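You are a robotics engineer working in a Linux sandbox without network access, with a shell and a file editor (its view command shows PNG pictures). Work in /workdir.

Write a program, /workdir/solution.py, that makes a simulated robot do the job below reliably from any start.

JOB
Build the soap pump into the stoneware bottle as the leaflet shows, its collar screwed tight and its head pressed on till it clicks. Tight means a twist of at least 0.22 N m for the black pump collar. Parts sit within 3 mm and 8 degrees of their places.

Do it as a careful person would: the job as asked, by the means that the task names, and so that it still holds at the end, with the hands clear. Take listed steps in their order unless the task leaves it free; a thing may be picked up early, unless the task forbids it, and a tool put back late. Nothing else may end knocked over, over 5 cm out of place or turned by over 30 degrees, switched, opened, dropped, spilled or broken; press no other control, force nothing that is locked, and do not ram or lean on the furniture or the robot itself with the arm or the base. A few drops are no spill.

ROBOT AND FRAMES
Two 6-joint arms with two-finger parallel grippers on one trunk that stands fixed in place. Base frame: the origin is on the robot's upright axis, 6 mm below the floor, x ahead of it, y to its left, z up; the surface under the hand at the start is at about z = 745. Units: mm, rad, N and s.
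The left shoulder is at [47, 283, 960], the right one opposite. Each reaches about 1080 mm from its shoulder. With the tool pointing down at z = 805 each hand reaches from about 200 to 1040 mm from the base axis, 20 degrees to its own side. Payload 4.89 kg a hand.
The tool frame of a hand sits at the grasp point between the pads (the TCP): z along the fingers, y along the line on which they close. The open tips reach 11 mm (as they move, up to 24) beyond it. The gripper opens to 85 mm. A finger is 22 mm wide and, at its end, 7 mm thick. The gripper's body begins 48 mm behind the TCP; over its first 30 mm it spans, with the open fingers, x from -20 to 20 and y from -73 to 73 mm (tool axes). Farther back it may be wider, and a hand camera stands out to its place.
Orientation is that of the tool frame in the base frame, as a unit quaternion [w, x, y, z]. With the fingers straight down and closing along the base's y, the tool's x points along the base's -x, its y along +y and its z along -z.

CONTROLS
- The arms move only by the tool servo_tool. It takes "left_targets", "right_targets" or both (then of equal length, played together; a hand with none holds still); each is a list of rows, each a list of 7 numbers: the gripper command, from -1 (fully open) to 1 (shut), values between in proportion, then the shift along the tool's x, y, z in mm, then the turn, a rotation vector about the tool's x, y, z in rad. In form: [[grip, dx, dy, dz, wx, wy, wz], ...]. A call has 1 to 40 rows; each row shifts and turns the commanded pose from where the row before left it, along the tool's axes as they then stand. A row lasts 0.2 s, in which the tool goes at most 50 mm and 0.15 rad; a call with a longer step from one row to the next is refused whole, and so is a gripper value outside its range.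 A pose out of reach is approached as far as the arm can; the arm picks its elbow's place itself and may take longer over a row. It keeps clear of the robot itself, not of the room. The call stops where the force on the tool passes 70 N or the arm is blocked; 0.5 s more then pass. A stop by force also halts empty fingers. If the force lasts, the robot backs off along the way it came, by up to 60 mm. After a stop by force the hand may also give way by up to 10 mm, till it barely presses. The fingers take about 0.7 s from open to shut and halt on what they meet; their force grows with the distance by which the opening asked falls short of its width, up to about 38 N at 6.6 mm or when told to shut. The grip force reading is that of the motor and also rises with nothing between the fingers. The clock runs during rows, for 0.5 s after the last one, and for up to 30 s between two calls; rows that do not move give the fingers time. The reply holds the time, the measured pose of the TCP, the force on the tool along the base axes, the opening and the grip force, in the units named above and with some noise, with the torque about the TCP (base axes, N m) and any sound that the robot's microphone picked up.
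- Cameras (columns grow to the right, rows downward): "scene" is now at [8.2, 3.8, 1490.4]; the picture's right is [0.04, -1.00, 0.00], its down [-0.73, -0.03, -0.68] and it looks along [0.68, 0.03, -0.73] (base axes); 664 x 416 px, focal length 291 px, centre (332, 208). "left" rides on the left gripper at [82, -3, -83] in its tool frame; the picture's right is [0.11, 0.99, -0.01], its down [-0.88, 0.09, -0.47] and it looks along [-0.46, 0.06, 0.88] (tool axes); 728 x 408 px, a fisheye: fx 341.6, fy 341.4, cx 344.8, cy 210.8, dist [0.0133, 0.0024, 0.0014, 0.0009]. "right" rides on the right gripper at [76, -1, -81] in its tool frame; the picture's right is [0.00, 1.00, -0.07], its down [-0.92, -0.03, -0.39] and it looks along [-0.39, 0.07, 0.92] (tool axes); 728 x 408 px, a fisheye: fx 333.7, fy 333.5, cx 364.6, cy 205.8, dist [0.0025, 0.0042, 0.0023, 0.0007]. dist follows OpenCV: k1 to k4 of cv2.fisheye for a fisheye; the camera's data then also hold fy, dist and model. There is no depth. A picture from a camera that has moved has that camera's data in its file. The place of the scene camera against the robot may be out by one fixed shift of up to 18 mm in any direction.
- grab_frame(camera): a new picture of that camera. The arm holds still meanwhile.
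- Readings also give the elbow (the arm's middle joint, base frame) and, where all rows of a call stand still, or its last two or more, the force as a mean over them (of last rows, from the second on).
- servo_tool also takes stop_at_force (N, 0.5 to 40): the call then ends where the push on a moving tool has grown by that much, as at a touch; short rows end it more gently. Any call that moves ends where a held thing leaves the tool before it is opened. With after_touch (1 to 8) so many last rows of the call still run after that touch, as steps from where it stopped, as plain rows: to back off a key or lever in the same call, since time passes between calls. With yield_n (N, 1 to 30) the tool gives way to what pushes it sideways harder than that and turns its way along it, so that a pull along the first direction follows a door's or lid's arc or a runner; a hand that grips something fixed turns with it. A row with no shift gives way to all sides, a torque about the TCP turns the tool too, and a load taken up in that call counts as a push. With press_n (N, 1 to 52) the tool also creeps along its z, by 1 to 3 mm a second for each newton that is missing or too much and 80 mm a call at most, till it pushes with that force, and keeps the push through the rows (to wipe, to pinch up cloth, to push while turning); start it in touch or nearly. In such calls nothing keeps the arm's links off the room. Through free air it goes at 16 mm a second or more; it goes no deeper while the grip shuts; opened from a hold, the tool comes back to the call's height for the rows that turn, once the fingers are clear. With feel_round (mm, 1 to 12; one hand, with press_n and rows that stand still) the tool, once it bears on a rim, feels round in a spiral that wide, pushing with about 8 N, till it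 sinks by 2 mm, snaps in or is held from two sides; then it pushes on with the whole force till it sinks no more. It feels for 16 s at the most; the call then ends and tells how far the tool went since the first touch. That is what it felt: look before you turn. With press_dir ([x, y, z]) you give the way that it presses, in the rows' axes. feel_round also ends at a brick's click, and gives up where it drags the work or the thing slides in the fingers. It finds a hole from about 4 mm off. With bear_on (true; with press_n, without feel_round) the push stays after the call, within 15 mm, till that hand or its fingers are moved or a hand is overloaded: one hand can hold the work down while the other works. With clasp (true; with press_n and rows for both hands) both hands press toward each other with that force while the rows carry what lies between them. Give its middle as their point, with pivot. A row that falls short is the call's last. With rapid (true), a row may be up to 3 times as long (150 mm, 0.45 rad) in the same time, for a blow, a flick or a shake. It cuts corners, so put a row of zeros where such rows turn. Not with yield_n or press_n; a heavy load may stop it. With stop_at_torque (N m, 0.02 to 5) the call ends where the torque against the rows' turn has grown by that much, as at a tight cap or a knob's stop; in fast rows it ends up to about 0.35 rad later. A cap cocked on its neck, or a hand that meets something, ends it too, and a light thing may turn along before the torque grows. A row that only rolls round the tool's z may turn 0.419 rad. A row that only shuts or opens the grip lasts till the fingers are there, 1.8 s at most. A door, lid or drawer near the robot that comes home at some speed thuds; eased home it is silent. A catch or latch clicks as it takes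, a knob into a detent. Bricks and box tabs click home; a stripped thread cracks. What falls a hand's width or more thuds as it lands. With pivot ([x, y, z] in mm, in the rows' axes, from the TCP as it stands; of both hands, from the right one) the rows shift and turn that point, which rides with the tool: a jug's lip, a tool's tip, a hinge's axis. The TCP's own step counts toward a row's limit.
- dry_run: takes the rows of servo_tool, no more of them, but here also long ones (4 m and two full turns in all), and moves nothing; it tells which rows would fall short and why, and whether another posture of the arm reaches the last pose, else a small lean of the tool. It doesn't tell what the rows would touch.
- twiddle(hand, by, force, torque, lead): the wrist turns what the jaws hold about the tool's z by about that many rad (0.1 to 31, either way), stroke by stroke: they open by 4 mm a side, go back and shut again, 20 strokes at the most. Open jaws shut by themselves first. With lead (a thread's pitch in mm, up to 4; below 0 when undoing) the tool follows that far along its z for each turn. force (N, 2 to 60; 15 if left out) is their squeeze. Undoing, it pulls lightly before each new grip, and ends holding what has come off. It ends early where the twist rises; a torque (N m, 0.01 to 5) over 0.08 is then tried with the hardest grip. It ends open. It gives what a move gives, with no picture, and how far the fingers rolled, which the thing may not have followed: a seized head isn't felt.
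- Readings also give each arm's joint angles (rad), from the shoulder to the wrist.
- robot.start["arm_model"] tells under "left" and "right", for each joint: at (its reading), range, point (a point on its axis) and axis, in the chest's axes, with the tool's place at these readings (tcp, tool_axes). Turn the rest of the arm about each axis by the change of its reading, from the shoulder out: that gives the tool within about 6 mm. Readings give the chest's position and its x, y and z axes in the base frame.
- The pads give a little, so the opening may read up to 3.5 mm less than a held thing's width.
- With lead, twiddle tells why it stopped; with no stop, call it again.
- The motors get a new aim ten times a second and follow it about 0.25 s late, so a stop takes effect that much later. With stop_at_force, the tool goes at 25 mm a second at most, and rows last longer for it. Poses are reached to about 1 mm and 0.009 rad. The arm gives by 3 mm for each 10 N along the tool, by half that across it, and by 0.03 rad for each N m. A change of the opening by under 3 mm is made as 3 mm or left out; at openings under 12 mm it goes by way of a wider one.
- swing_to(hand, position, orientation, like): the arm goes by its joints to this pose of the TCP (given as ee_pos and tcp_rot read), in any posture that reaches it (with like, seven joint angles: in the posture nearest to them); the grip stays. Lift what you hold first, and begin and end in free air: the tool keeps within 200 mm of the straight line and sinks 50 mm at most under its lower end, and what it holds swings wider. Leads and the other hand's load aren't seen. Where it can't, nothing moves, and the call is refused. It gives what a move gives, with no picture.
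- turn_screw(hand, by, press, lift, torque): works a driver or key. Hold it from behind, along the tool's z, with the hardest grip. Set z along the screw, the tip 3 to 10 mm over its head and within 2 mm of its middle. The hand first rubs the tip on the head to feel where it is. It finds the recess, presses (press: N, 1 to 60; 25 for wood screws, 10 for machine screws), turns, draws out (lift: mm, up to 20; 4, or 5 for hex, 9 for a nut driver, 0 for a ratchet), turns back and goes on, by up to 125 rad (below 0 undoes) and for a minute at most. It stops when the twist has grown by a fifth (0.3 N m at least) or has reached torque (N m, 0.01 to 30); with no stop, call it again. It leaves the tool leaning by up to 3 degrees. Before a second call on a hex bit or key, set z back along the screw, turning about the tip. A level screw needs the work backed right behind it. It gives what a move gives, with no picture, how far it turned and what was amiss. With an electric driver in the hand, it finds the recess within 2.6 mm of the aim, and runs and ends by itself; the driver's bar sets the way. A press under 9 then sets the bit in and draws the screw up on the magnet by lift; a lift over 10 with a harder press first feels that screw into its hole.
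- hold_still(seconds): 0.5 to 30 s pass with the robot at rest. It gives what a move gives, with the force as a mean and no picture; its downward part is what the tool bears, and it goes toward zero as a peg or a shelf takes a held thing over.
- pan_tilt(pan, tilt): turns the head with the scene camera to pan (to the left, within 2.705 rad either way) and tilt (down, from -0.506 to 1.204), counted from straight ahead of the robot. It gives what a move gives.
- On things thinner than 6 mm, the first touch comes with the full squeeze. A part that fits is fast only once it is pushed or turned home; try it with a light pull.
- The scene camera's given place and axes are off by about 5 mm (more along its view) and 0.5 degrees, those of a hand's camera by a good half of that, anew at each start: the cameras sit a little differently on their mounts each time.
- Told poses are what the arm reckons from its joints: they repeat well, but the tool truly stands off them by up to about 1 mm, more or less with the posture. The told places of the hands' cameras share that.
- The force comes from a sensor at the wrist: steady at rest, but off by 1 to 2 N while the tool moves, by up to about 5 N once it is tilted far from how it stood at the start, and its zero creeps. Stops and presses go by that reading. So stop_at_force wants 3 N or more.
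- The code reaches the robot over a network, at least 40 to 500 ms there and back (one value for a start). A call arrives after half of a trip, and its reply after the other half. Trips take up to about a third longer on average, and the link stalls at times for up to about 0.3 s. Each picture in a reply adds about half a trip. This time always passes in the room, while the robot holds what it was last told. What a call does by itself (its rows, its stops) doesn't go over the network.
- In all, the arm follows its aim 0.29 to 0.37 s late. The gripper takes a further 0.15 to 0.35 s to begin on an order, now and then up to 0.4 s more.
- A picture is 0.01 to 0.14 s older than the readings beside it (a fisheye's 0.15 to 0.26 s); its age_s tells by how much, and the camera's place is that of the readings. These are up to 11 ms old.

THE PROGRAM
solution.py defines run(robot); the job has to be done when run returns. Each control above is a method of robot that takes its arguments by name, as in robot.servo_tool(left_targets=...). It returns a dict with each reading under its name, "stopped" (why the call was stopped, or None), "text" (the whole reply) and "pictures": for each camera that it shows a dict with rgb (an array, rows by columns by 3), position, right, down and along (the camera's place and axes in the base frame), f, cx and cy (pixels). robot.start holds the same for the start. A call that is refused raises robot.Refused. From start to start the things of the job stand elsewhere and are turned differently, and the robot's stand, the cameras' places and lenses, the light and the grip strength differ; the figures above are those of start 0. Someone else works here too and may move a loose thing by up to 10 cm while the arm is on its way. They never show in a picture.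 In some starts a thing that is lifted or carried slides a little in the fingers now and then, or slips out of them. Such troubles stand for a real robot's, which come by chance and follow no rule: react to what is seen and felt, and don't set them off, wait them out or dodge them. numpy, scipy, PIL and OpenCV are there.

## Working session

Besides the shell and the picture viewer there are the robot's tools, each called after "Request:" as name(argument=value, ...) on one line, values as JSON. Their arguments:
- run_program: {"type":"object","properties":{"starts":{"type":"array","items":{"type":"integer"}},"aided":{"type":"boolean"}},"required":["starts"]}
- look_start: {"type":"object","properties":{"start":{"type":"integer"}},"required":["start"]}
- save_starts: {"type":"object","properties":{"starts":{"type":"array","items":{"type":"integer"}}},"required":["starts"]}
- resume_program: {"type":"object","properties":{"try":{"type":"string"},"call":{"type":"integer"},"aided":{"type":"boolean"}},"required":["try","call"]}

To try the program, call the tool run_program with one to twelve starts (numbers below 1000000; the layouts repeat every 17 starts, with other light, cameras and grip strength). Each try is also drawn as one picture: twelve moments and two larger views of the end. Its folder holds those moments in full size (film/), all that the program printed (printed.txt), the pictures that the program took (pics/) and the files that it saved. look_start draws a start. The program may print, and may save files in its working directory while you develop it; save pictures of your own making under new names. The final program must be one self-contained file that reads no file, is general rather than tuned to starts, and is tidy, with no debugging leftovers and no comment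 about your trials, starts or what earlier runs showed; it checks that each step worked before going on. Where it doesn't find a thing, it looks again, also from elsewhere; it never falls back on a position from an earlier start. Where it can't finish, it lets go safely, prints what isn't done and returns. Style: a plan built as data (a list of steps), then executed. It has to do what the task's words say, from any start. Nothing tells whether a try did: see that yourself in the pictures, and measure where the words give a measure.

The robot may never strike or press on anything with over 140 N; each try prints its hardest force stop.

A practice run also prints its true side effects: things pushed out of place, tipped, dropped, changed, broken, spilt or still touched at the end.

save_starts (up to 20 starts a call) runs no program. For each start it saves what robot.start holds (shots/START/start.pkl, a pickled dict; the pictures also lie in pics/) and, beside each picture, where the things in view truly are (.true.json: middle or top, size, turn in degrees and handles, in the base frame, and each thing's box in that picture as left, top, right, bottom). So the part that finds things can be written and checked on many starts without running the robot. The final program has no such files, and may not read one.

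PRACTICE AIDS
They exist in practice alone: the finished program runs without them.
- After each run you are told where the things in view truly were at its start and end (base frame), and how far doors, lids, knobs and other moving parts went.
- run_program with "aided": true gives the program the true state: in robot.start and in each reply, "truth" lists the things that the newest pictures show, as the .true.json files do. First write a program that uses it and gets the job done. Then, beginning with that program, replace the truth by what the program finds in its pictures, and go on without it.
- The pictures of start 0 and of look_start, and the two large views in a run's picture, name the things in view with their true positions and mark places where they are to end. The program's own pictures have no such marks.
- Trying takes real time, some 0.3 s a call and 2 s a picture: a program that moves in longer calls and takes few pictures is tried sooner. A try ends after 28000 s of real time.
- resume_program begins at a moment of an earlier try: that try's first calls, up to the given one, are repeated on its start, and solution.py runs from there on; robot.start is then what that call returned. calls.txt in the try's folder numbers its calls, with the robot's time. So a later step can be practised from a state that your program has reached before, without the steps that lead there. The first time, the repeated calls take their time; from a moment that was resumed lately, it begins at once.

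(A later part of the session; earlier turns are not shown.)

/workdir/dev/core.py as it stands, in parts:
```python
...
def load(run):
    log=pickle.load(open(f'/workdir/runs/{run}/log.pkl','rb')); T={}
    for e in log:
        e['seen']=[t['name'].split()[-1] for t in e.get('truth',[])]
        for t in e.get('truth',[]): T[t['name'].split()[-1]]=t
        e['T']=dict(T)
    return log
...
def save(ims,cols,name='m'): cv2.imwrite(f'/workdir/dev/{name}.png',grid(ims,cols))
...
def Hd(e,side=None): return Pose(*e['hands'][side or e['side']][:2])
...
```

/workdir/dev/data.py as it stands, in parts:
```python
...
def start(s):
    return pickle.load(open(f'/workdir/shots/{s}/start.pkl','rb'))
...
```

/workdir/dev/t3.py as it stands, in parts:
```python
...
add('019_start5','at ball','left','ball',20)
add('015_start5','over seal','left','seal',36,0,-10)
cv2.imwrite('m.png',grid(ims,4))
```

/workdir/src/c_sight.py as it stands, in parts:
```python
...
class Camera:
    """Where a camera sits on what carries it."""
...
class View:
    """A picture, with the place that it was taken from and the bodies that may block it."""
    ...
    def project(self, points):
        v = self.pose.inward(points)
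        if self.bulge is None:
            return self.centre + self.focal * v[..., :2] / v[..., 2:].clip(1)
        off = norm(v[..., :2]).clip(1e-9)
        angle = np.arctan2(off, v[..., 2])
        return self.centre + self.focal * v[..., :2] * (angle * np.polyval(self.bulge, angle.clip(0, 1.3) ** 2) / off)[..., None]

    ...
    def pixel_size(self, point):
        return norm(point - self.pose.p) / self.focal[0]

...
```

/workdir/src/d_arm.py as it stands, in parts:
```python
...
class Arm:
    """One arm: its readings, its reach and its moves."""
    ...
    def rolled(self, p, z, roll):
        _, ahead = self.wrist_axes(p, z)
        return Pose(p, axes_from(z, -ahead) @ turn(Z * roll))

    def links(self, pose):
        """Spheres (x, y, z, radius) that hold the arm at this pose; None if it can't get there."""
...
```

View /workdir/dev/m.png

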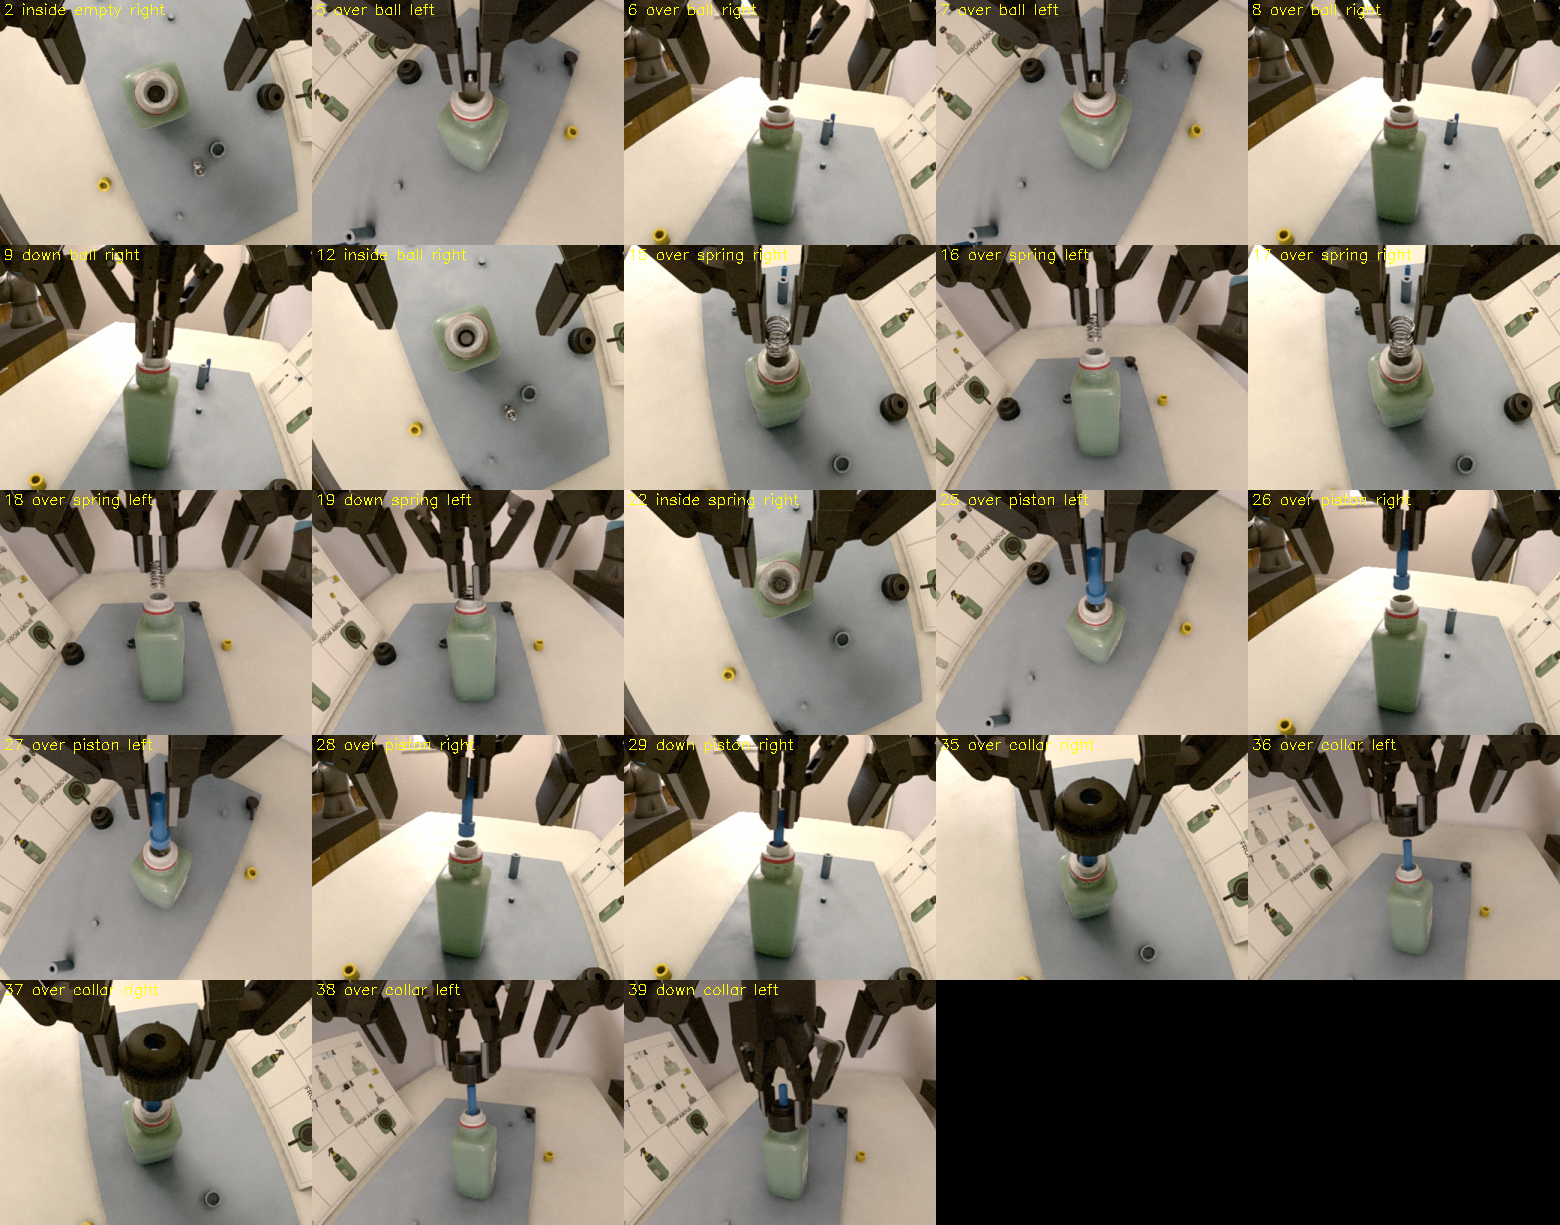

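```bash
cd /workdir && python - <<'E'
import pickle
s=pickle.load(open('shots/5/start.pkl','rb'))
for k,v in s.items():
    if k=='pictures':
        for c,p in v.items(): print(c,{a:b for a,b in p.items() if a!='rgb'})
    elif k=='arm_model': print(v['left']['range'])
    elif k!='text': print(k,v)
E
grep -v '^   >' runs/019_start5/printed.txt | cut -c1-170 | head -60; echo; cut -c1-150 runs/022_start5/printed.txt | tail -32; echo; cut -c1-150 runs/023_start5/printed.txt | head -28; ls shots/5 shots/5/pics
```

```text
stopped None
t 0.0
left_ee_pos [580.7, 272.4, 1084.7]
left_tcp_rot [0.0, 0.0, 1.0, 0.0]
left_ft_force [0.2, 0.0, 0.0]
left_wrist_torque [0.0, 0.03, 0.0]
left_width 85.1
left_finger_force 0.1
left_joint angles [0.026, 0.086, 0.0, 1.63, 1.716, 1.571, 0.026]
left_elbow [96.0, 412.1, 1383.0]
right_ee_pos [540.6, -255.7, 1083.0]
right_tcp_rot [0.0, 0.0, 1.0, 0.0]
right_ft_force [-0.1, -0.2, 0.0]
right_wrist_torque [0.02, -0.01, -0.01]
right_width 85.1
right_finger_force 0.1
right_joint angles [0.063, 0.005, 0.0, 1.719, 1.724, 1.571, 0.063]
right_elbow [61.9, -413.0, 1384.9]
chest position [0.0, -0.1, 960.0]
chest axes [[1.0, 0.0, 0.0], [0.0, 1.0, 0.0], [0.0, 0.0, 1.0]]
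head pan, tilt [-0.215, 0.812]
scene {'position': array([   6.7,  -20.2, 1491.3]), 'right': array([-0.2126, -0.9771,  0.    ]), 'down': array([-0.7085,  0.1542, -0.6887]), 'along': array([ 0.6729, -0.1464, -0.7251]), 'f': 340.4, 'cx': 332.0, 'cy': 208.0, 'age_s': 0.045}
right {'position': array([ 465.1, -257.3, 1164.9]), 'right': array([-0.0051,  0.997 , -0.0774]), 'down': array([0.9016, 0.038 , 0.4309]), 'along': array([ 0.4326, -0.0676, -0.8991]), 'f': 334.6, 'cx': 346.2, 'cy': 203.9, 'fy': 334.3, 'dist': array([0.0167, 0.0135, 0.0049, 0.0012]), 'model': 'fisheye', 'age_s': 0.181}
left {'position': array([ 501.3,  274.1, 1166. ]), 'right': array([0.037 , 0.9991, 0.0234]), 'down': array([ 0.9122, -0.0433,  0.4075]), 'along': array([ 0.4082,  0.0063, -0.9129]), 'f': 312.6, 'cx': 353.9, 'cy': 200.9, 'fy': 312.4, 'dist': array([0.0146, 0.0083, 0.0045, 0.    ]), 'model': 'fisheye', 'age_s': 0.172}
[[-2.96706, 2.96706], [-1.65806, 1.95477], [0.0, 0.0], [0.03491, 2.86234], [-1.15192, 4.76475], [-2.96706, 2.96706], [-3.05433, 3.05433]]
ball grasp 0.0 (np.float64(14.324998713724153), np.float64(39.324998713724156))
ball width 10.4 nominal 10.703 45.2
lifted 10.4
travel True
obs 200 85 18 True
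over ball [  1.  -1. 165.] tilt 0 yaw -148.0 [160. 171.] bottle [642.0, -77.0, 822.0] -98.0 0
over ball [  0.   1. 163.] tilt 0 yaw -148.0 [158. 169.] bottle [642.0, -77.0, 822.0] -98.0 0
down False 8.5 [-0.4  0.2  1.2]
down ball [  0.  -1. 152.] tilt 0 yaw -148.0 [147. 158.] bottle [642.0, -77.0, 822.0] -98.0 0
released ball [ 0.  0. 99.] tilt 102 yaw 120.0 [ 91. 107.] bottle [642.0, -77.0, 822.0] -98.0 0
 ball [ 0.  0. 99.] tilt 102 yaw 120.0 [ 91. 107.] bottle [642.0, -77.0, 822.0] -98.0 0
spring grasp 0.0 (np.float64(17.894088303682178), np.float64(25.90957935822679))
spring width 16.0 nominal 15.957199999999998 44.9
lifted 16.0
travel True
obs 200 85 18 True
over spring [ -1.   0. 174.] tilt 0 yaw -78.0 [161. 188.] bottle [642.0, -77.0, 822.0] -98.0 0
over spring [  0.   0. 172.] tilt 0 yaw -78.0 [158. 186.] bottle [642.0, -77.0, 822.0] -98.0 0
down False 28.200000000000045 [ 0.9 -0.6  0.5]
down spring [  0.   0. 144.] tilt 0 yaw -78.0 [130. 158.] bottle [642.0, -77.0, 822.0] -98.0 0
released spring [  0.   0. 114.] tilt 0 yaw -82.0 [100. 127.] bottle [642.0, -77.0, 822.0] -98.0 0
 spring [  0.   0. 114.] tilt 0 yaw -82.0 [100. 127.] bottle [642.0, -77.0, 822.0] -98.0 0
piston grasp 0.0 (np.float64(16.31635433375456), np.float64(18.132881831303546))
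piston width 10.4 nominal 10.897599999999999 44.7
lifted 10.4
travel True
obs 200 85 18 True
over piston [ -1.   0. 187.] tilt 0 yaw -97.0 [159. 216.] bottle [642.0, -77.0, 822.0] -98.0 0
over piston [  0.  -1. 185.] tilt 0 yaw -97.0 [157. 213.] bottle [642.0, -77.0, 822.0] -98.0 0
down False 28.299999999999955 [ 0.2 -0.5  1.3]
down piston [  0.   1. 155.] tilt 0 yaw -97.0 [127. 184.] bottle [642.0, -77.0, 822.0] -98.0 0
press 15 z [642.6 -76.  944. ] [-1.8  0.6 14.7] 10.4
press 15 z [642.8 -75.9 944. ] [-2.1 -0.8 16. ] 10.4
pressed piston [  1.   0. 155.] tilt 0 yaw -98.0 [127. 184.] bottle [642.0, -77.0, 822.0] -98.0 0
released piston [  1.   0. 155.] tilt 0 yaw -98.0 [127. 184.] bottle [642.0, -77.0, 822.0] -98.0 0
collar grasp 0.0 (np.float64(9.029786645604258), np.float64(34.02978664560426))
collar width 43.5 nominal 43.785 44.5
lifted 43.5
travel True
obs 215 100 18 True
over collar [  0.  -1. 209.] tilt 0 yaw 134.0 [195. 224.] bottle [642.0, -77.0, 822.0] -98.0 0
over collar [  0.   0. 207.] tilt 0 yaw 134.0 [192. 222.] bottle [642.0, -77.0, 822.0] -98.0 0
down False 61.799999999999955 [-0.9 -0.2  0.4]
down collar [  0.   0. 145.] tilt 0 yaw 134.0 [131. 160.] bottle [643.0, -77.0, 822.0] -98.0 0
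press 5 z [642.9 -75.9 914.2] [-1.5 -0.9  4.5] 43.5
press 12 z [643.  -75.9 914.1] [-3.3 -1.5 12.8] 43.5
pressed collar [  0.   0. 145.] tilt 0 yaw 134.0 [130. 160.] bottle [643.0, -77.0, 822.0] -98.0 0
roll -0.8007100183147944
-0.40 -0.1 [-0.3 -0.6  4.2] [0.02 0.07 0.05] None
-0.01 -0.3 [ 0.  -0.5  6.9] [-0.05  0.2   0.03] None
0.40 -0.5 [ 1.1 -0.2  4.3] [-0.03  0.02  0.05] None
0.80 -0.6 [ 1.3 -1.2  4.8] [-0.01  0.06  0.05] None
1.19 -1.1 [-1.1 -3.5  5.2] [-0.06  0.21  0.1 ] None
1.59 -1.2 [-1.2 -1.9  7.3] [-0.07  0.29  0.04] None
2.00 -1.4 [-0.2 -1.1  4.4] [0.12 0.07 0.03] None
2.07 -1.3 [ 0.6 -1.1  0.1] [ 0.06 -0.02  0.06] stopped in row 2 (right hand): the torque grew by the amount asked; the commanded pose is now the measured one
 collar [ -1.   1. 144.] tilt 1 yaw -31.0 [129. 159.] bottle [643.0, -76.0, 822.0] -96.0 0
-0.5 2.1136078950566284 64.3 294.1
 collar [  0.   0. 144.] tilt 0 yaw -34.0 [129. 158.] bottle [644.0, -75.0, 822.0] -93.0 0
0.5 2.1648575525318545 64.3 308.1

8.92 1.38 -7.0 [ 1.1 -5.8  7.7] 1.03 -1.62
8.96 1.42 -7.0 [ 1.8 -5.8  7. ] 1.15 -1.63
9.00 1.47 -6.9 [ 4.2 -7.1  5.9] 0.85 -1.35
9.04 1.51 -7.0 [ 3.  -5.6  7.4] 0.6 -0.99
9.08 1.55 -7.2 [ 3.1 -4.7  6.8] 0.66 -1.19
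9.12 1.59 -7.1 [ 3.4 -6.3  5.7] 0.53 -1.03
9.16 1.64 -7.1 [ 1.4 -5.4  7. ] 0.49 -0.94
9.20 1.67 -7.1 [ 2.1 -6.6  5.1] 0.78 -1.39
9.24 1.71 -7.0 [ 0.4 -6.4  8.4] 0.67 -1.11
9.28 1.74 -7.1 [ 1.6 -5.8  3.6] 0.96 -1.52
9.32 1.78 -6.8 [ 1.4 -5.8  5.2] 1.09 -1.59
9.36 1.81 -6.8 [ 1.1 -6.2  5.8] 1.09 -1.59
9.40 1.85 -6.7 [ 1.2 -7.3  5. ] 1.3 -1.81
9.44 1.91 -6.8 [ 1.2 -5.7  4.2] 0.72 -1.22
9.48 1.95 -7.2 [ 0.2 -3.5  5. ] 0.64 -1.06
9.52 2.00 -7.2 [-0.8 -4.1  6.5] 0.58 -1.03
9.56 2.04 -7.3 [-0.5 -3.1  6.8] 0.45 -0.83
9.60 2.07 -7.4 [-0.3 -3.3  3.6] 0.64 -1.08
9.64 2.11 -7.6 [-1.3 -0.8  6.3] 0.71 -1.07
9.68 2.15 -7.8 [-1.3 -0.3  6.4] 0.82 -1.18
9.72 2.18 -7.8 [-0.5 -1.   5.6] 1.0 -1.3
9.76 2.21 -7.7 [-2.9 -1.3  5.8] 1.39 -1.78
9.80 2.26 -7.5 [-3.2 -2.   7.1] 0.95 -1.31
9.84 2.30 -7.4 [-0.7 -3.9  4.5] 0.92 -1.33
9.88 2.35 -7.4 [-2.1 -2.1  5.2] 0.83 -1.2
9.92 2.39 -7.2 [-1.9 -4.1  6.2] 0.76 -1.22
9.96 2.43 -7.2 [-1.7 -2.6  4.8] 0.6 -1.0
10.00 2.47 -7.1 [-3.6 -1.7  6.3] 0.56 -0.92
10.04 2.51 -7.0 [-3.8 -3.6  6.3] 0.83 -1.21
 collar [  1.   1. 137.] tilt 0 yaw 155.0 [122. 152.] bottle [643.0, -75.0, 822.0] -103.0 0
 collar [  0.   0. 137.] tilt 0 yaw 156.0 [122. 152.] bottle [644.0, -75.0, 822.0] -102.0 0
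 piston [  1.  -1. 155.] tilt 0 yaw -120.0 [127. 184.] bottle [644.0, -75.0, 822.0] -102.0 0

 collar [  0.   0. 138.] tilt 0 yaw -40.0 [123. 152.] bottle [643.0, -77.0, 822.0] -98.0 0
shut [0.4 0.5 0.3] [-0.07  0.04  0.02]
6 0.40 0.0 [-1.2 -0.9  5.9] 0.04
6 0.80 -0.2 [-1.4 -0.7  6.2] 0.06
6 1.20 -0.3 [-0.9 -0.5  5.8] 0.05
6 1.60 -0.5 [-0.8 -1.4  5.9] 0.05
6 2.00 -0.5 [-0.5 -0.6  5.6] 0.04
 collar [  0.   0. 137.] tilt 0 yaw -155.0 [122. 152.] bottle [643.0, -77.0, 822.0] -99.0 0
6 2.10 -0.5 [-1.3 -0.7  6.8] 0.05
6 2.20 -0.5 [-0.5 -0.4  3.9] 0.04
6 2.30 -0.6 [-1.  -1.1  6. ] 0.09
6 2.40 -0.6 [-0.4 -0.8  6.2] 0.17
6 2.50 -0.7 [2.  0.4 5.7] 0.02
6 2.60 -0.5 [-1.1 -0.4  7. ] 0.12
 collar [  0.   0. 137.] tilt 0 yaw 171.0 [122. 151.] bottle [643.0, -77.0, 822.0] -114.0 0
15 2.65 -0.7 [-2.4 -1.7 14.9] 0.23
15 2.70 -0.8 [-2.4  0.8 14.4] 0.15
15 2.75 -0.8 [-0.5  0.4 16.3] 0.23
15 2.80 -0.9 [ 0.  -1.7 15.9] 0.25
 collar [  0.   0. 137.] tilt 0 yaw 160.0 [122. 151.] bottle [644.0, -76.0, 822.0] -122.0 0
25 2.85 -1.6 [-2.  -3.3 23.2] 0.22
25 2.90 -3.2 [-0.7 -0.9 23.7] 0.1
25 2.95 -4.0 [-1.8 -0.7 23.5] 0.27
25 3.00 -4.5 [-2.2 -0.5 23.9] 0.3
 collar [  0.   0. 137.] tilt 0 yaw 158.0 [122. 151.] bottle [644.0, -76.0, 822.0] -123.0 0
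35 3.05 -5.5 [-3.8 -1.6 33.7] 0.3
35 3.10 -6.2 [-4.5 -1.6 34. ] 0.4
35 3.15 -7.2 [-3.9 -0.9 33.9] 0.45
shots/5:
pics
start.pkl

shots/5/pics:
000_left.json
000_left.png
000_left.true.json
000_right.json
000_right.png
000_right.true.json
000_scene.json
000_scene.png
000_scene.true.json
```

```bash
cd /workdir && cut -c1-150 runs/022_start5/printed.txt | head -75; cat dev/main4.py; grep -n -i "snap\|heard" -r runs/02*/printed.txt runs/01*/printed.txt | cut -c1-260 | head; cat runs/013_start39/printed.txt | cut -c1-200 | head -30
```

```text
 collar [  1.   0. 138.] tilt 0 yaw -40.0 [123. 153.] bottle [643.0, -77.0, 822.0] -98.0 0
shut [-0.1 -0.1  0.3] [ 0.03  0.05 -0.02]
0.20 -2.30 0.0 [-1.4 -0.5  5.4] 0.03 -0.5
0.40 -2.10 -0.1 [-2.4 -0.3  7. ] 0.02 -0.38
0.60 -1.90 -0.1 [-0.1 -0.1  5.3] 0.01 -0.45
0.80 -1.70 -0.2 [-2.3 -0.8  6.4] 0.01 -0.4
1.00 -1.50 -0.3 [-0.3 -0.4  5.5] 0.0 -0.51
1.20 -1.30 -0.4 [-1.7 -1.9  5.7] 0.0 -0.41
1.40 -1.10 -0.5 [-1.2 -1.2  6.6] 0.03 -0.45
1.60 -0.90 -0.4 [ 0.8 -1.5  5.5] 0.03 -0.51
1.80 -0.70 -0.5 [ 1.1 -1.9  8.2] 0.03 -0.44
2.00 -0.50 -0.6 [ 1.6 -0.4  6. ] 0.04 -0.52
2.20 -0.30 -0.7 [ 2.5 -1.5  6. ] 0.05 -0.5
2.40 -0.12 -0.8 [ 2.1 -1.9  5.6] 0.42 -0.85
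2.44 -0.07 -0.9 [ 2.9 -1.7  5.7] 0.49 -1.0
2.48 -0.03 -1.3 [ 0.6 -1.3  5.9] 0.42 -0.99
2.52 0.01 -1.5 [ 1.8 -1.3  5.9] 0.39 -0.93
2.56 0.05 -1.6 [ 2.  -0.9  5.8] 0.43 -0.75
2.60 0.08 -1.6 [ 1.6 -2.6  5.8] 0.54 -0.99
2.64 0.12 -1.7 [ 2.2 -2.2  5.7] 0.59 -1.06
2.68 0.16 -1.8 [ 0.6 -2.2  6.2] 0.64 -1.14
2.72 0.20 -1.8 [-0.6 -2.4  5.7] 0.71 -1.19
2.76 0.23 -1.9 [ 1.7 -2.   5.4] 0.82 -1.4
2.80 0.27 -2.0 [ 0.1 -1.3  5.5] 0.87 -1.38
2.84 0.32 -2.1 [ 1.6 -1.4  6.5] 0.76 -1.37
2.88 0.36 -2.3 [ 2.3 -2.1  5.1] 0.68 -1.35
2.92 0.40 -2.6 [ 0.3 -1.2  6. ] 0.62 -1.2
2.96 0.44 -2.7 [ 1.1 -3.3  5.5] 0.55 -1.05
3.00 0.49 -2.9 [ 1.3 -1.2  6.3] 0.36 -0.93
3.04 0.52 -3.0 [-0.6 -0.9  6. ] 0.65 -1.06
3.08 0.56 -3.1 [-0.6 -1.2  6.2] 0.58 -0.98
3.12 0.60 -3.3 [-0.5 -1.4  3.6] 0.69 -1.1
3.16 0.64 -3.6 [-0.6  0.3  5.7] 0.81 -1.18
3.20 0.67 -3.9 [ 0.1 -1.4  4.4] 0.84 -1.33
3.24 0.71 -4.0 [ 0.4 -0.1  4.5] 0.97 -1.28
3.28 0.75 -4.2 [ 0.4 -1.2  3.6] 1.08 -1.51
3.32 0.80 -4.5 [-0.3 -2.9  3.9] 0.72 -1.19
3.36 0.84 -4.7 [-0.3 -3.   4.4] 0.65 -1.13
3.40 0.88 -4.9 [ 0.  -2.9  3.1] 0.6 -1.07
3.44 0.93 -5.2 [ 0.3 -4.2  4.4] 0.49 -0.98
3.48 0.97 -5.4 [-0.6 -3.1  5.8] 0.39 -0.83
3.52 1.01 -5.5 [ 0.5 -3.4  5.3] 0.56 -1.1
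3.56 1.04 -5.6 [-0.4 -2.6  6.5] 0.66 -1.13
3.60 1.08 -5.7 [ 1.8 -1.6  5.1] 0.83 -1.46
3.64 1.11 -5.8 [-0.2 -4.5  4.8] 1.0 -1.53
3.68 1.15 -5.9 [-1.8 -3.6  6.2] 1.03 -1.46
3.72 1.20 -6.2 [-1.2 -2.9  4.9] 0.72 -1.21
3.76 1.24 -6.3 [-1.5 -3.8  6.7] 0.66 -1.11
3.80 1.28 -6.5 [-0.3 -1.4  2.2] 0.59 -1.1
3.84 1.32 -6.7 [-1.2 -3.   5.5] 0.55 -0.98
3.88 1.37 -6.8 [-1.7 -3.1  6.4] 0.43 -0.92
3.92 1.41 -7.0 [-0.7 -1.7  4.6] 0.51 -0.95
3.96 1.44 -7.1 [-2.  -3.8  6.1] 0.61 -1.02
4.00 1.48 -7.1 [ 1.  -4.3  5.3] 0.68 -1.18
4.04 1.51 -7.0 [ 1.6 -5.8  7.3] 0.97 -1.51
4.08 1.55 -7.0 [ 0.2 -6.7  5.1] 1.12 -1.63
4.12 1.59 -6.9 [ 0.6 -6.7  6.4] 1.22 -1.7
4.16 1.63 -7.0 [-0.5 -7.2  7.2] 0.86 -1.36
4.20 1.68 -7.1 [ 1.5 -7.4  5.6] 0.82 -1.34
4.24 1.72 -7.0 [ 0.2 -8.6  4.8] 0.74 -1.19
4.28 1.76 -6.9 [-0.4 -9.4  6.3] 0.76 -1.26
4.32 1.79 -6.6 [ -0.1 -10.    6.9] 0.69 -1.15
4.36 1.84 -6.6 [ 0.5 -9.6  6.1] 0.54 -1.02
4.40 1.88 -6.5 [ 0.1 -9.2  6. ] 0.69 -1.17
4.44 1.92 -6.6 [ 0.3 -7.8  6.2] 0.8 -1.26
4.48 1.95 -6.7 [ 0.3 -7.3  6.9] 0.95 -1.42
4.52 1.99 -6.8 [ 0.5 -5.8  5.6] 0.97 -1.45
4.56 2.04 -7.0 [-1.2 -3.6  4.2] 0.7 -1.1
4.60 2.08 -7.1 [-0.3 -3.1  3.2] 0.62 -1.07
4.64 2.12 -7.2 [-0.8 -3.1  6.2] 0.53 -0.99
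4.68 2.16 -7.5 [-1.4 -2.   6.3] 0.57 -0.98
4.72 2.19 -7.5 [ 0.  -1.9  5.2] 0.82 -1.25
4.76 2.23 -7.3 [-0.6 -2.5  6.2] 0.84 -1.27
4.80 2.27 -7.3 [-0.6 -3.   6.9] 0.78 -1.22
4.84 2.31 -7.2 [-1.  -1.9  4.9] 0.77 -1.21
def main(s):
    L,R=s.arms
    for n in ('seal','chamber','ball','spring','piston','collar'): s.room.poses.pop(n,None)
    s.show('collar')
    L.asked_opening=0
    R.follow([R.rolled(R.pose.p+Z*7,R.pose.z,-2.5)])
    z0=R.pose.p[2]; tot=0; top=0
    for k in range(3):
        R.set_jaws(0); print('shut',R.force,R.torque)
        while R.roll(R.pose)<2.5 and top<1.5:
            st=0.2 if top<0.08 else 0.04
            r=R.servo([[0,0,0,0,0,st]]+[[0]*6]*2,press_n=6); L.read(r); tot+=st; top=R.torque[2]
            print('%.2f %.2f'%(tot,R.roll(R.pose)),'%.1f'%(R.pose.p[2]-z0),R.force,R.torque[2],L.torque[2]); 
            if r['stopped'] or 'sound' in r['text']: say(r)
            if top<0.15 and tot>8: break
        s.look(R,'t'); s.show('collar')
        R.set_jaws(56)
        if top>=1.5 or tot>8: break
        R.follow([R.rolled(R.pose.p+Z*2,R.pose.z,-2.5)])
    R.follow([R.pose.shifted(Z*70)]); s.look(R,'t'); s.show('collar'); s.show('piston')
runs/023_start5/printed.txt:81:   > None | heard: snap
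spring grasp 0.0 (np.float64(17.894088303682178), np.float64(26.9091428987651))
spring width 16.0 nominal 15.957199999999998 36.8
   > None | 
lifted 16.0
   > None | 
rose 140.19999999999993 16.0
travel True
obs True
over spring [ -1.   0. 173.] tilt 0 yaw -78.0 [159. 187.] bottle [642.0, -76.0, 822.0] -98.0 0
over spring [  1.   0. 172.] tilt 0 yaw -78.0 [158. 185.] bottle [642.0, -76.0, 822.0] -98.0 0
down False 15.899999999999977 [-0.3 -0.2  1.3]
down spring [  0.   0. 153.] tilt 0 yaw -78.0 [140. 167.] bottle [642.0, -76.0, 822.0] -98.0 0
released spring [  0.   0. 114.] tilt 0 yaw -79.0 [100. 127.] bottle [642.0, -76.0, 822.0] -98.0 0
 spring [  0.   0. 114.] tilt 0 yaw -79.0 [100. 127.] bottle [642.0, -76.0, 822.0] -98.0 0
piston grasp 0.0 (np.float64(16.31635433375456), np.float64(18.132881831303546))
piston width 10.5 nominal 10.897599999999999 36.7
   > None | 
lifted 10.5
   > None | 
rose 140.69999999999993 10.5
travel True
obs True
over piston [  0.  -1. 188.] tilt 0 yaw -97.0 [160. 216.] bottle [642.0, -76.0, 822.0] -98.0 0
over piston [  0.   0. 186.] tilt 0 yaw -97.0 [158. 214.] bottle [642.0, -76.0, 822.0] -98.0 0
down False 13.799999999999955 [ 1.6 -0.4  1.3]
down piston [  0.   0. 172.] tilt 0 yaw -97.0 [144. 200.] bottle [642.0, -76.0, 822.0] -98.0 0
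press 8 z [642.1 -75.  958.1] [0.9 0.  5.8] 10.5
   > None | 
press 10 z [642.  -75.  952.7] [ 1.8 -0.5  4.9] 10.5
   > None | 
```

```bash
cd /workdir/dev && cat > t12.py <<'E'
from core import *
ims=[]
for run,idx in (('015_start5',(4,5,7,8,9,10,12,13,16,17,18,19,20,22)),('019_start5',(2,12,22,13,14,15,16))):
    log=load(run)
    for i in idx:
        e=log[i]; v=View(e['pic'],Camera(Hd(e),e['pic']),Hd(e)); n=e['tag'].split()[-1]
        c=np.array(e['T'][n]['centre']) if n in e['T'] else None
        if 'inside' in e['tag'] or i in (20,22): c=np.array([642,-77,755+140.])
        half=70 if n=='chamber' else 30; N=270
        uv=v.project(c); k=N/(2*half/v.pixel_size(c))
        M=np.array([[-k,0,N/2+k*uv[0]],[0,-k,N/2+k*uv[1]]])
        im=cv2.warpAffine((255*(e['pic']['rgb']/255.)**.7).astype(np.uint8)[...,::-1].copy(),M,(N,N),flags=cv2.INTER_CUBIC)
        cv2.putText(im,e['tag'],(3,14),0,.45,(0,255,255)); ims.append(im)
save(ims,7)
E
python t12.py
```

```text
(no output)
```

View /workdir/dev/m.png

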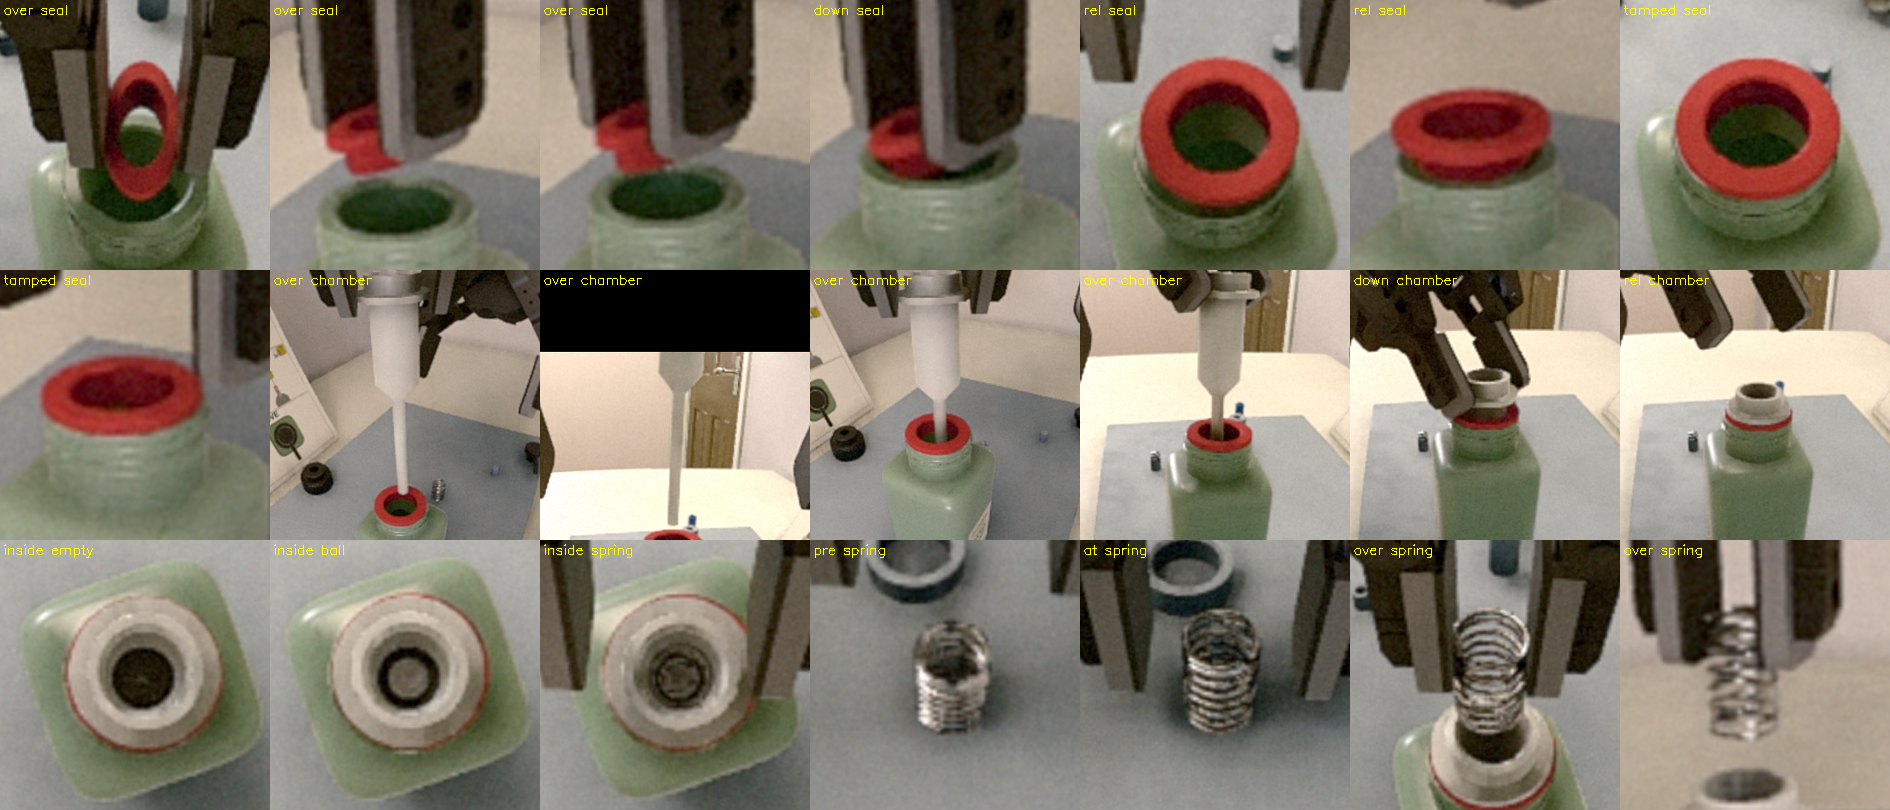

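```bash
cd /workdir/dev && cat > t13.py <<'E'
from core import *
import json
class Rb: pass
for s in range(17):
    rb=Rb(); rb.start=pickle.load(open(f'../shots/{s}/start.pkl','rb')); T={}
    for k in (s+34,s+17,s):
        for f in glob.glob(f'../shots/{k}/pics/*.true.json'):
            for t in json.load(open(f)): T[t['name'].split()[-1]]=t
    b=T['bottle']; out=[]
    for side in ('left','right'):
        a=Arm(rb,side); hs=[h for h in range(100,500,5) if a.links(a.rolled(np.array([*b['centre'][:2],b['foot_top_z'][0]+h]),-Z,0)) is not None]
        out.append(max(hs,default=0))
    print(s,b['centre'],b['yaw'],out,{n:[int(v) for v in T[n]['centre'][:2]] for n in PARTS if n in T and n!='bottle'})
E
python t13.py; cat ../shots/5/pics/000_left.true.json | head -c 600
```

```text
{"time_s": 0.0, "things": [{"name": "red neck seal", "centre": [572.0, -138.0, 760.0], "size": [35.0, 35.0, 10.0], "yaw": -76.0, "tilt": 0, "foot_top_z": [755.0, 764.0], "box": [89, 138, 108, 161]}, {"name": "white pump chamber", "centre": [821.0, 79.0, 764.0], "size": [33.0, 33.0, 131.0], "yaw": -64.0, "tilt": 83, "foot_top_z": [737.0, 791.0], "box": [211, 250, 269, 306]}, {"name": "steel valve ball", "centre": [638.0, 110.0, 772.0], "size": [11.0, 11.0, 11.0], "yaw": -98.0, "tilt": 0, "foot_top_z": [767.0, 778.0]}, {"name": "pump spring", "centre": [650.0, -202.0, 768.0], "size": [16.0, 16.0Traceback (most recent call last):
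  File "/workdir/dev/t13.py", line 8, in <module>
    for t in json.load(open(f)): T[t['name'].split()[-1]]=t
                                   ~^^^^^^^^
TypeError: string indices must be integers, not 'str'
```

```bash
cd /workdir/dev && sed -i "s/json.load(open(f)):/json.load(open(f))['things']:/" t13.py && python t13.py
```

```text
0 [671.0, -102.0, 822.0] -81.0 [380, 495] {'seal': [553, 170], 'chamber': [782, 125], 'ball': [613, 77], 'spring': [849, -145], 'piston': [672, 67], 'collar': [828, -220], 'sleeve': [607, -208], 'head': [628, -254]}
1 [578.0, 99.0, 808.0] -88.0 [495, 490] {'seal': [489, 158], 'chamber': [686, 215], 'ball': [542, 278], 'spring': [672, -7], 'piston': [683, 29], 'collar': [740, -25], 'sleeve': [486, -92], 'head': [557, -159]}
2 [677.0, -66.0, 825.0] -102.0 [405, 495] {'seal': [459, -195], 'chamber': [759, -136], 'ball': [689, 124], 'spring': [798, -101], 'piston': [740, 75], 'collar': [661, -308], 'sleeve': [539, -173], 'head': [568, -263]}
3 [809.0, -4.0, 818.0] -87.0 [265, 275] {'seal': [716, -147], 'chamber': [957, 218], 'spring': [976, -128], 'piston': [916, -135], 'collar': [908, -213], 'sleeve': [692, 20], 'head': [786, -251]}
4 [578.0, 24.0, 824.0] -87.0 [495, 495] {'seal': [453, 28], 'chamber': [653, 10], 'ball': [539, 203], 'spring': [704, -47], 'piston': [593, 81], 'collar': [753, 46], 'sleeve': [499, 195], 'head': [521, -174]}
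5 [642.0, -77.0, 822.0] -98.0 [435, 495] {'seal': [572, -138], 'chamber': [821, 79], 'ball': [638, 110], 'spring': [650, -202], 'piston': [747, 139], 'collar': [806, -159], 'sleeve': [505, -161], 'head': [532, -297]}
6 [565.0, 16.0, 819.0] -88.0 [495, 495] {'seal': [505, 26], 'chamber': [644, -2], 'ball': [527, 204], 'spring': [597, -152], 'piston': [698, 157], 'collar': [689, -174], 'sleeve': [441, -106], 'head': [359, -140]}
7 [766.0, -50.0, 807.0] -103.0 [305, 400] {'seal': [806, 236], 'chamber': [935, 10], 'spring': [775, 61], 'piston': [826, 126], 'collar': [864, -219], 'sleeve': [670, -325], 'head': [665, -189]}
8 [759.0, -85.0, 817.0] -104.0 [260, 425] {'seal': [716, -4], 'chamber': [914, 36], 'ball': [775, 100], 'spring': [769, -179], 'piston': [813, -131], 'collar': [838, -51], 'sleeve': [680, -144], 'head': [643, -272]}
9 [709.0, 37.0, 809.0] -77.0 [465, 405] {'seal': [602, 226], 'chamber': [802, 233], 'ball': [640, 206], 'spring': [822, 159], 'piston': [875, -111], 'collar': [798, 15], 'sleeve': [592, -99], 'head': [673, -37]}
10 [780.0, 8.0, 817.0] -76.0 [335, 320] {'seal': [589, 88], 'chamber': [778, 151], 'ball': [709, 178], 'spring': [897, 23], 'piston': [842, 192], 'collar': [846, -144], 'sleeve': [748, -169], 'head': [696, 33]}
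11 [675.0, -14.0, 820.0] -100.0 [455, 475] {'seal': [635, 43], 'chamber': [739, -43], 'ball': [679, 166], 'spring': [773, -68], 'piston': [800, -186], 'collar': [817, 59], 'sleeve': [554, -85], 'head': [546, -172]}
12 [747.0, 7.0, 818.0] -76.0 [385, 375] {'seal': [585, -180], 'chamber': [852, 81], 'ball': [672, 183], 'spring': [744, 131], 'piston': [922, -139], 'collar': [895, -80], 'sleeve': [787, -284], 'head': [669, -39]}
13 [661.0, -126.0, 815.0] -85.0 [370, 495] {'seal': [537, 135], 'chamber': [754, -193], 'ball': [619, 48], 'spring': [740, -275], 'piston': [741, 53], 'collar': [806, -133], 'sleeve': [557, -152], 'head': [621, -302]}
14 [600.0, -47.0, 815.0] -92.0 [495, 495] {'seal': [575, 14], 'chamber': [676, 98], 'ball': [578, 134], 'spring': [729, -238], 'piston': [704, -154], 'collar': [722, 55], 'sleeve': [493, -68], 'head': [547, -311]}
15 [784.0, -9.0, 819.0] -80.0 [310, 330] {'seal': [706, 56], 'chamber': [786, 166], 'ball': [723, 170], 'spring': [782, 122], 'piston': [849, 3], 'collar': [914, -189], 'sleeve': [779, -264], 'head': [668, -20]}
16 [787.0, -25.0, 819.0] -95.0 [285, 340] {'seal': [700, -94], 'chamber': [900, -14], 'ball': [773, 158], 'spring': [925, 152], 'piston': [820, -67], 'collar': [775, -167], 'sleeve': [583, -173], 'head': [748, -243]}
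```

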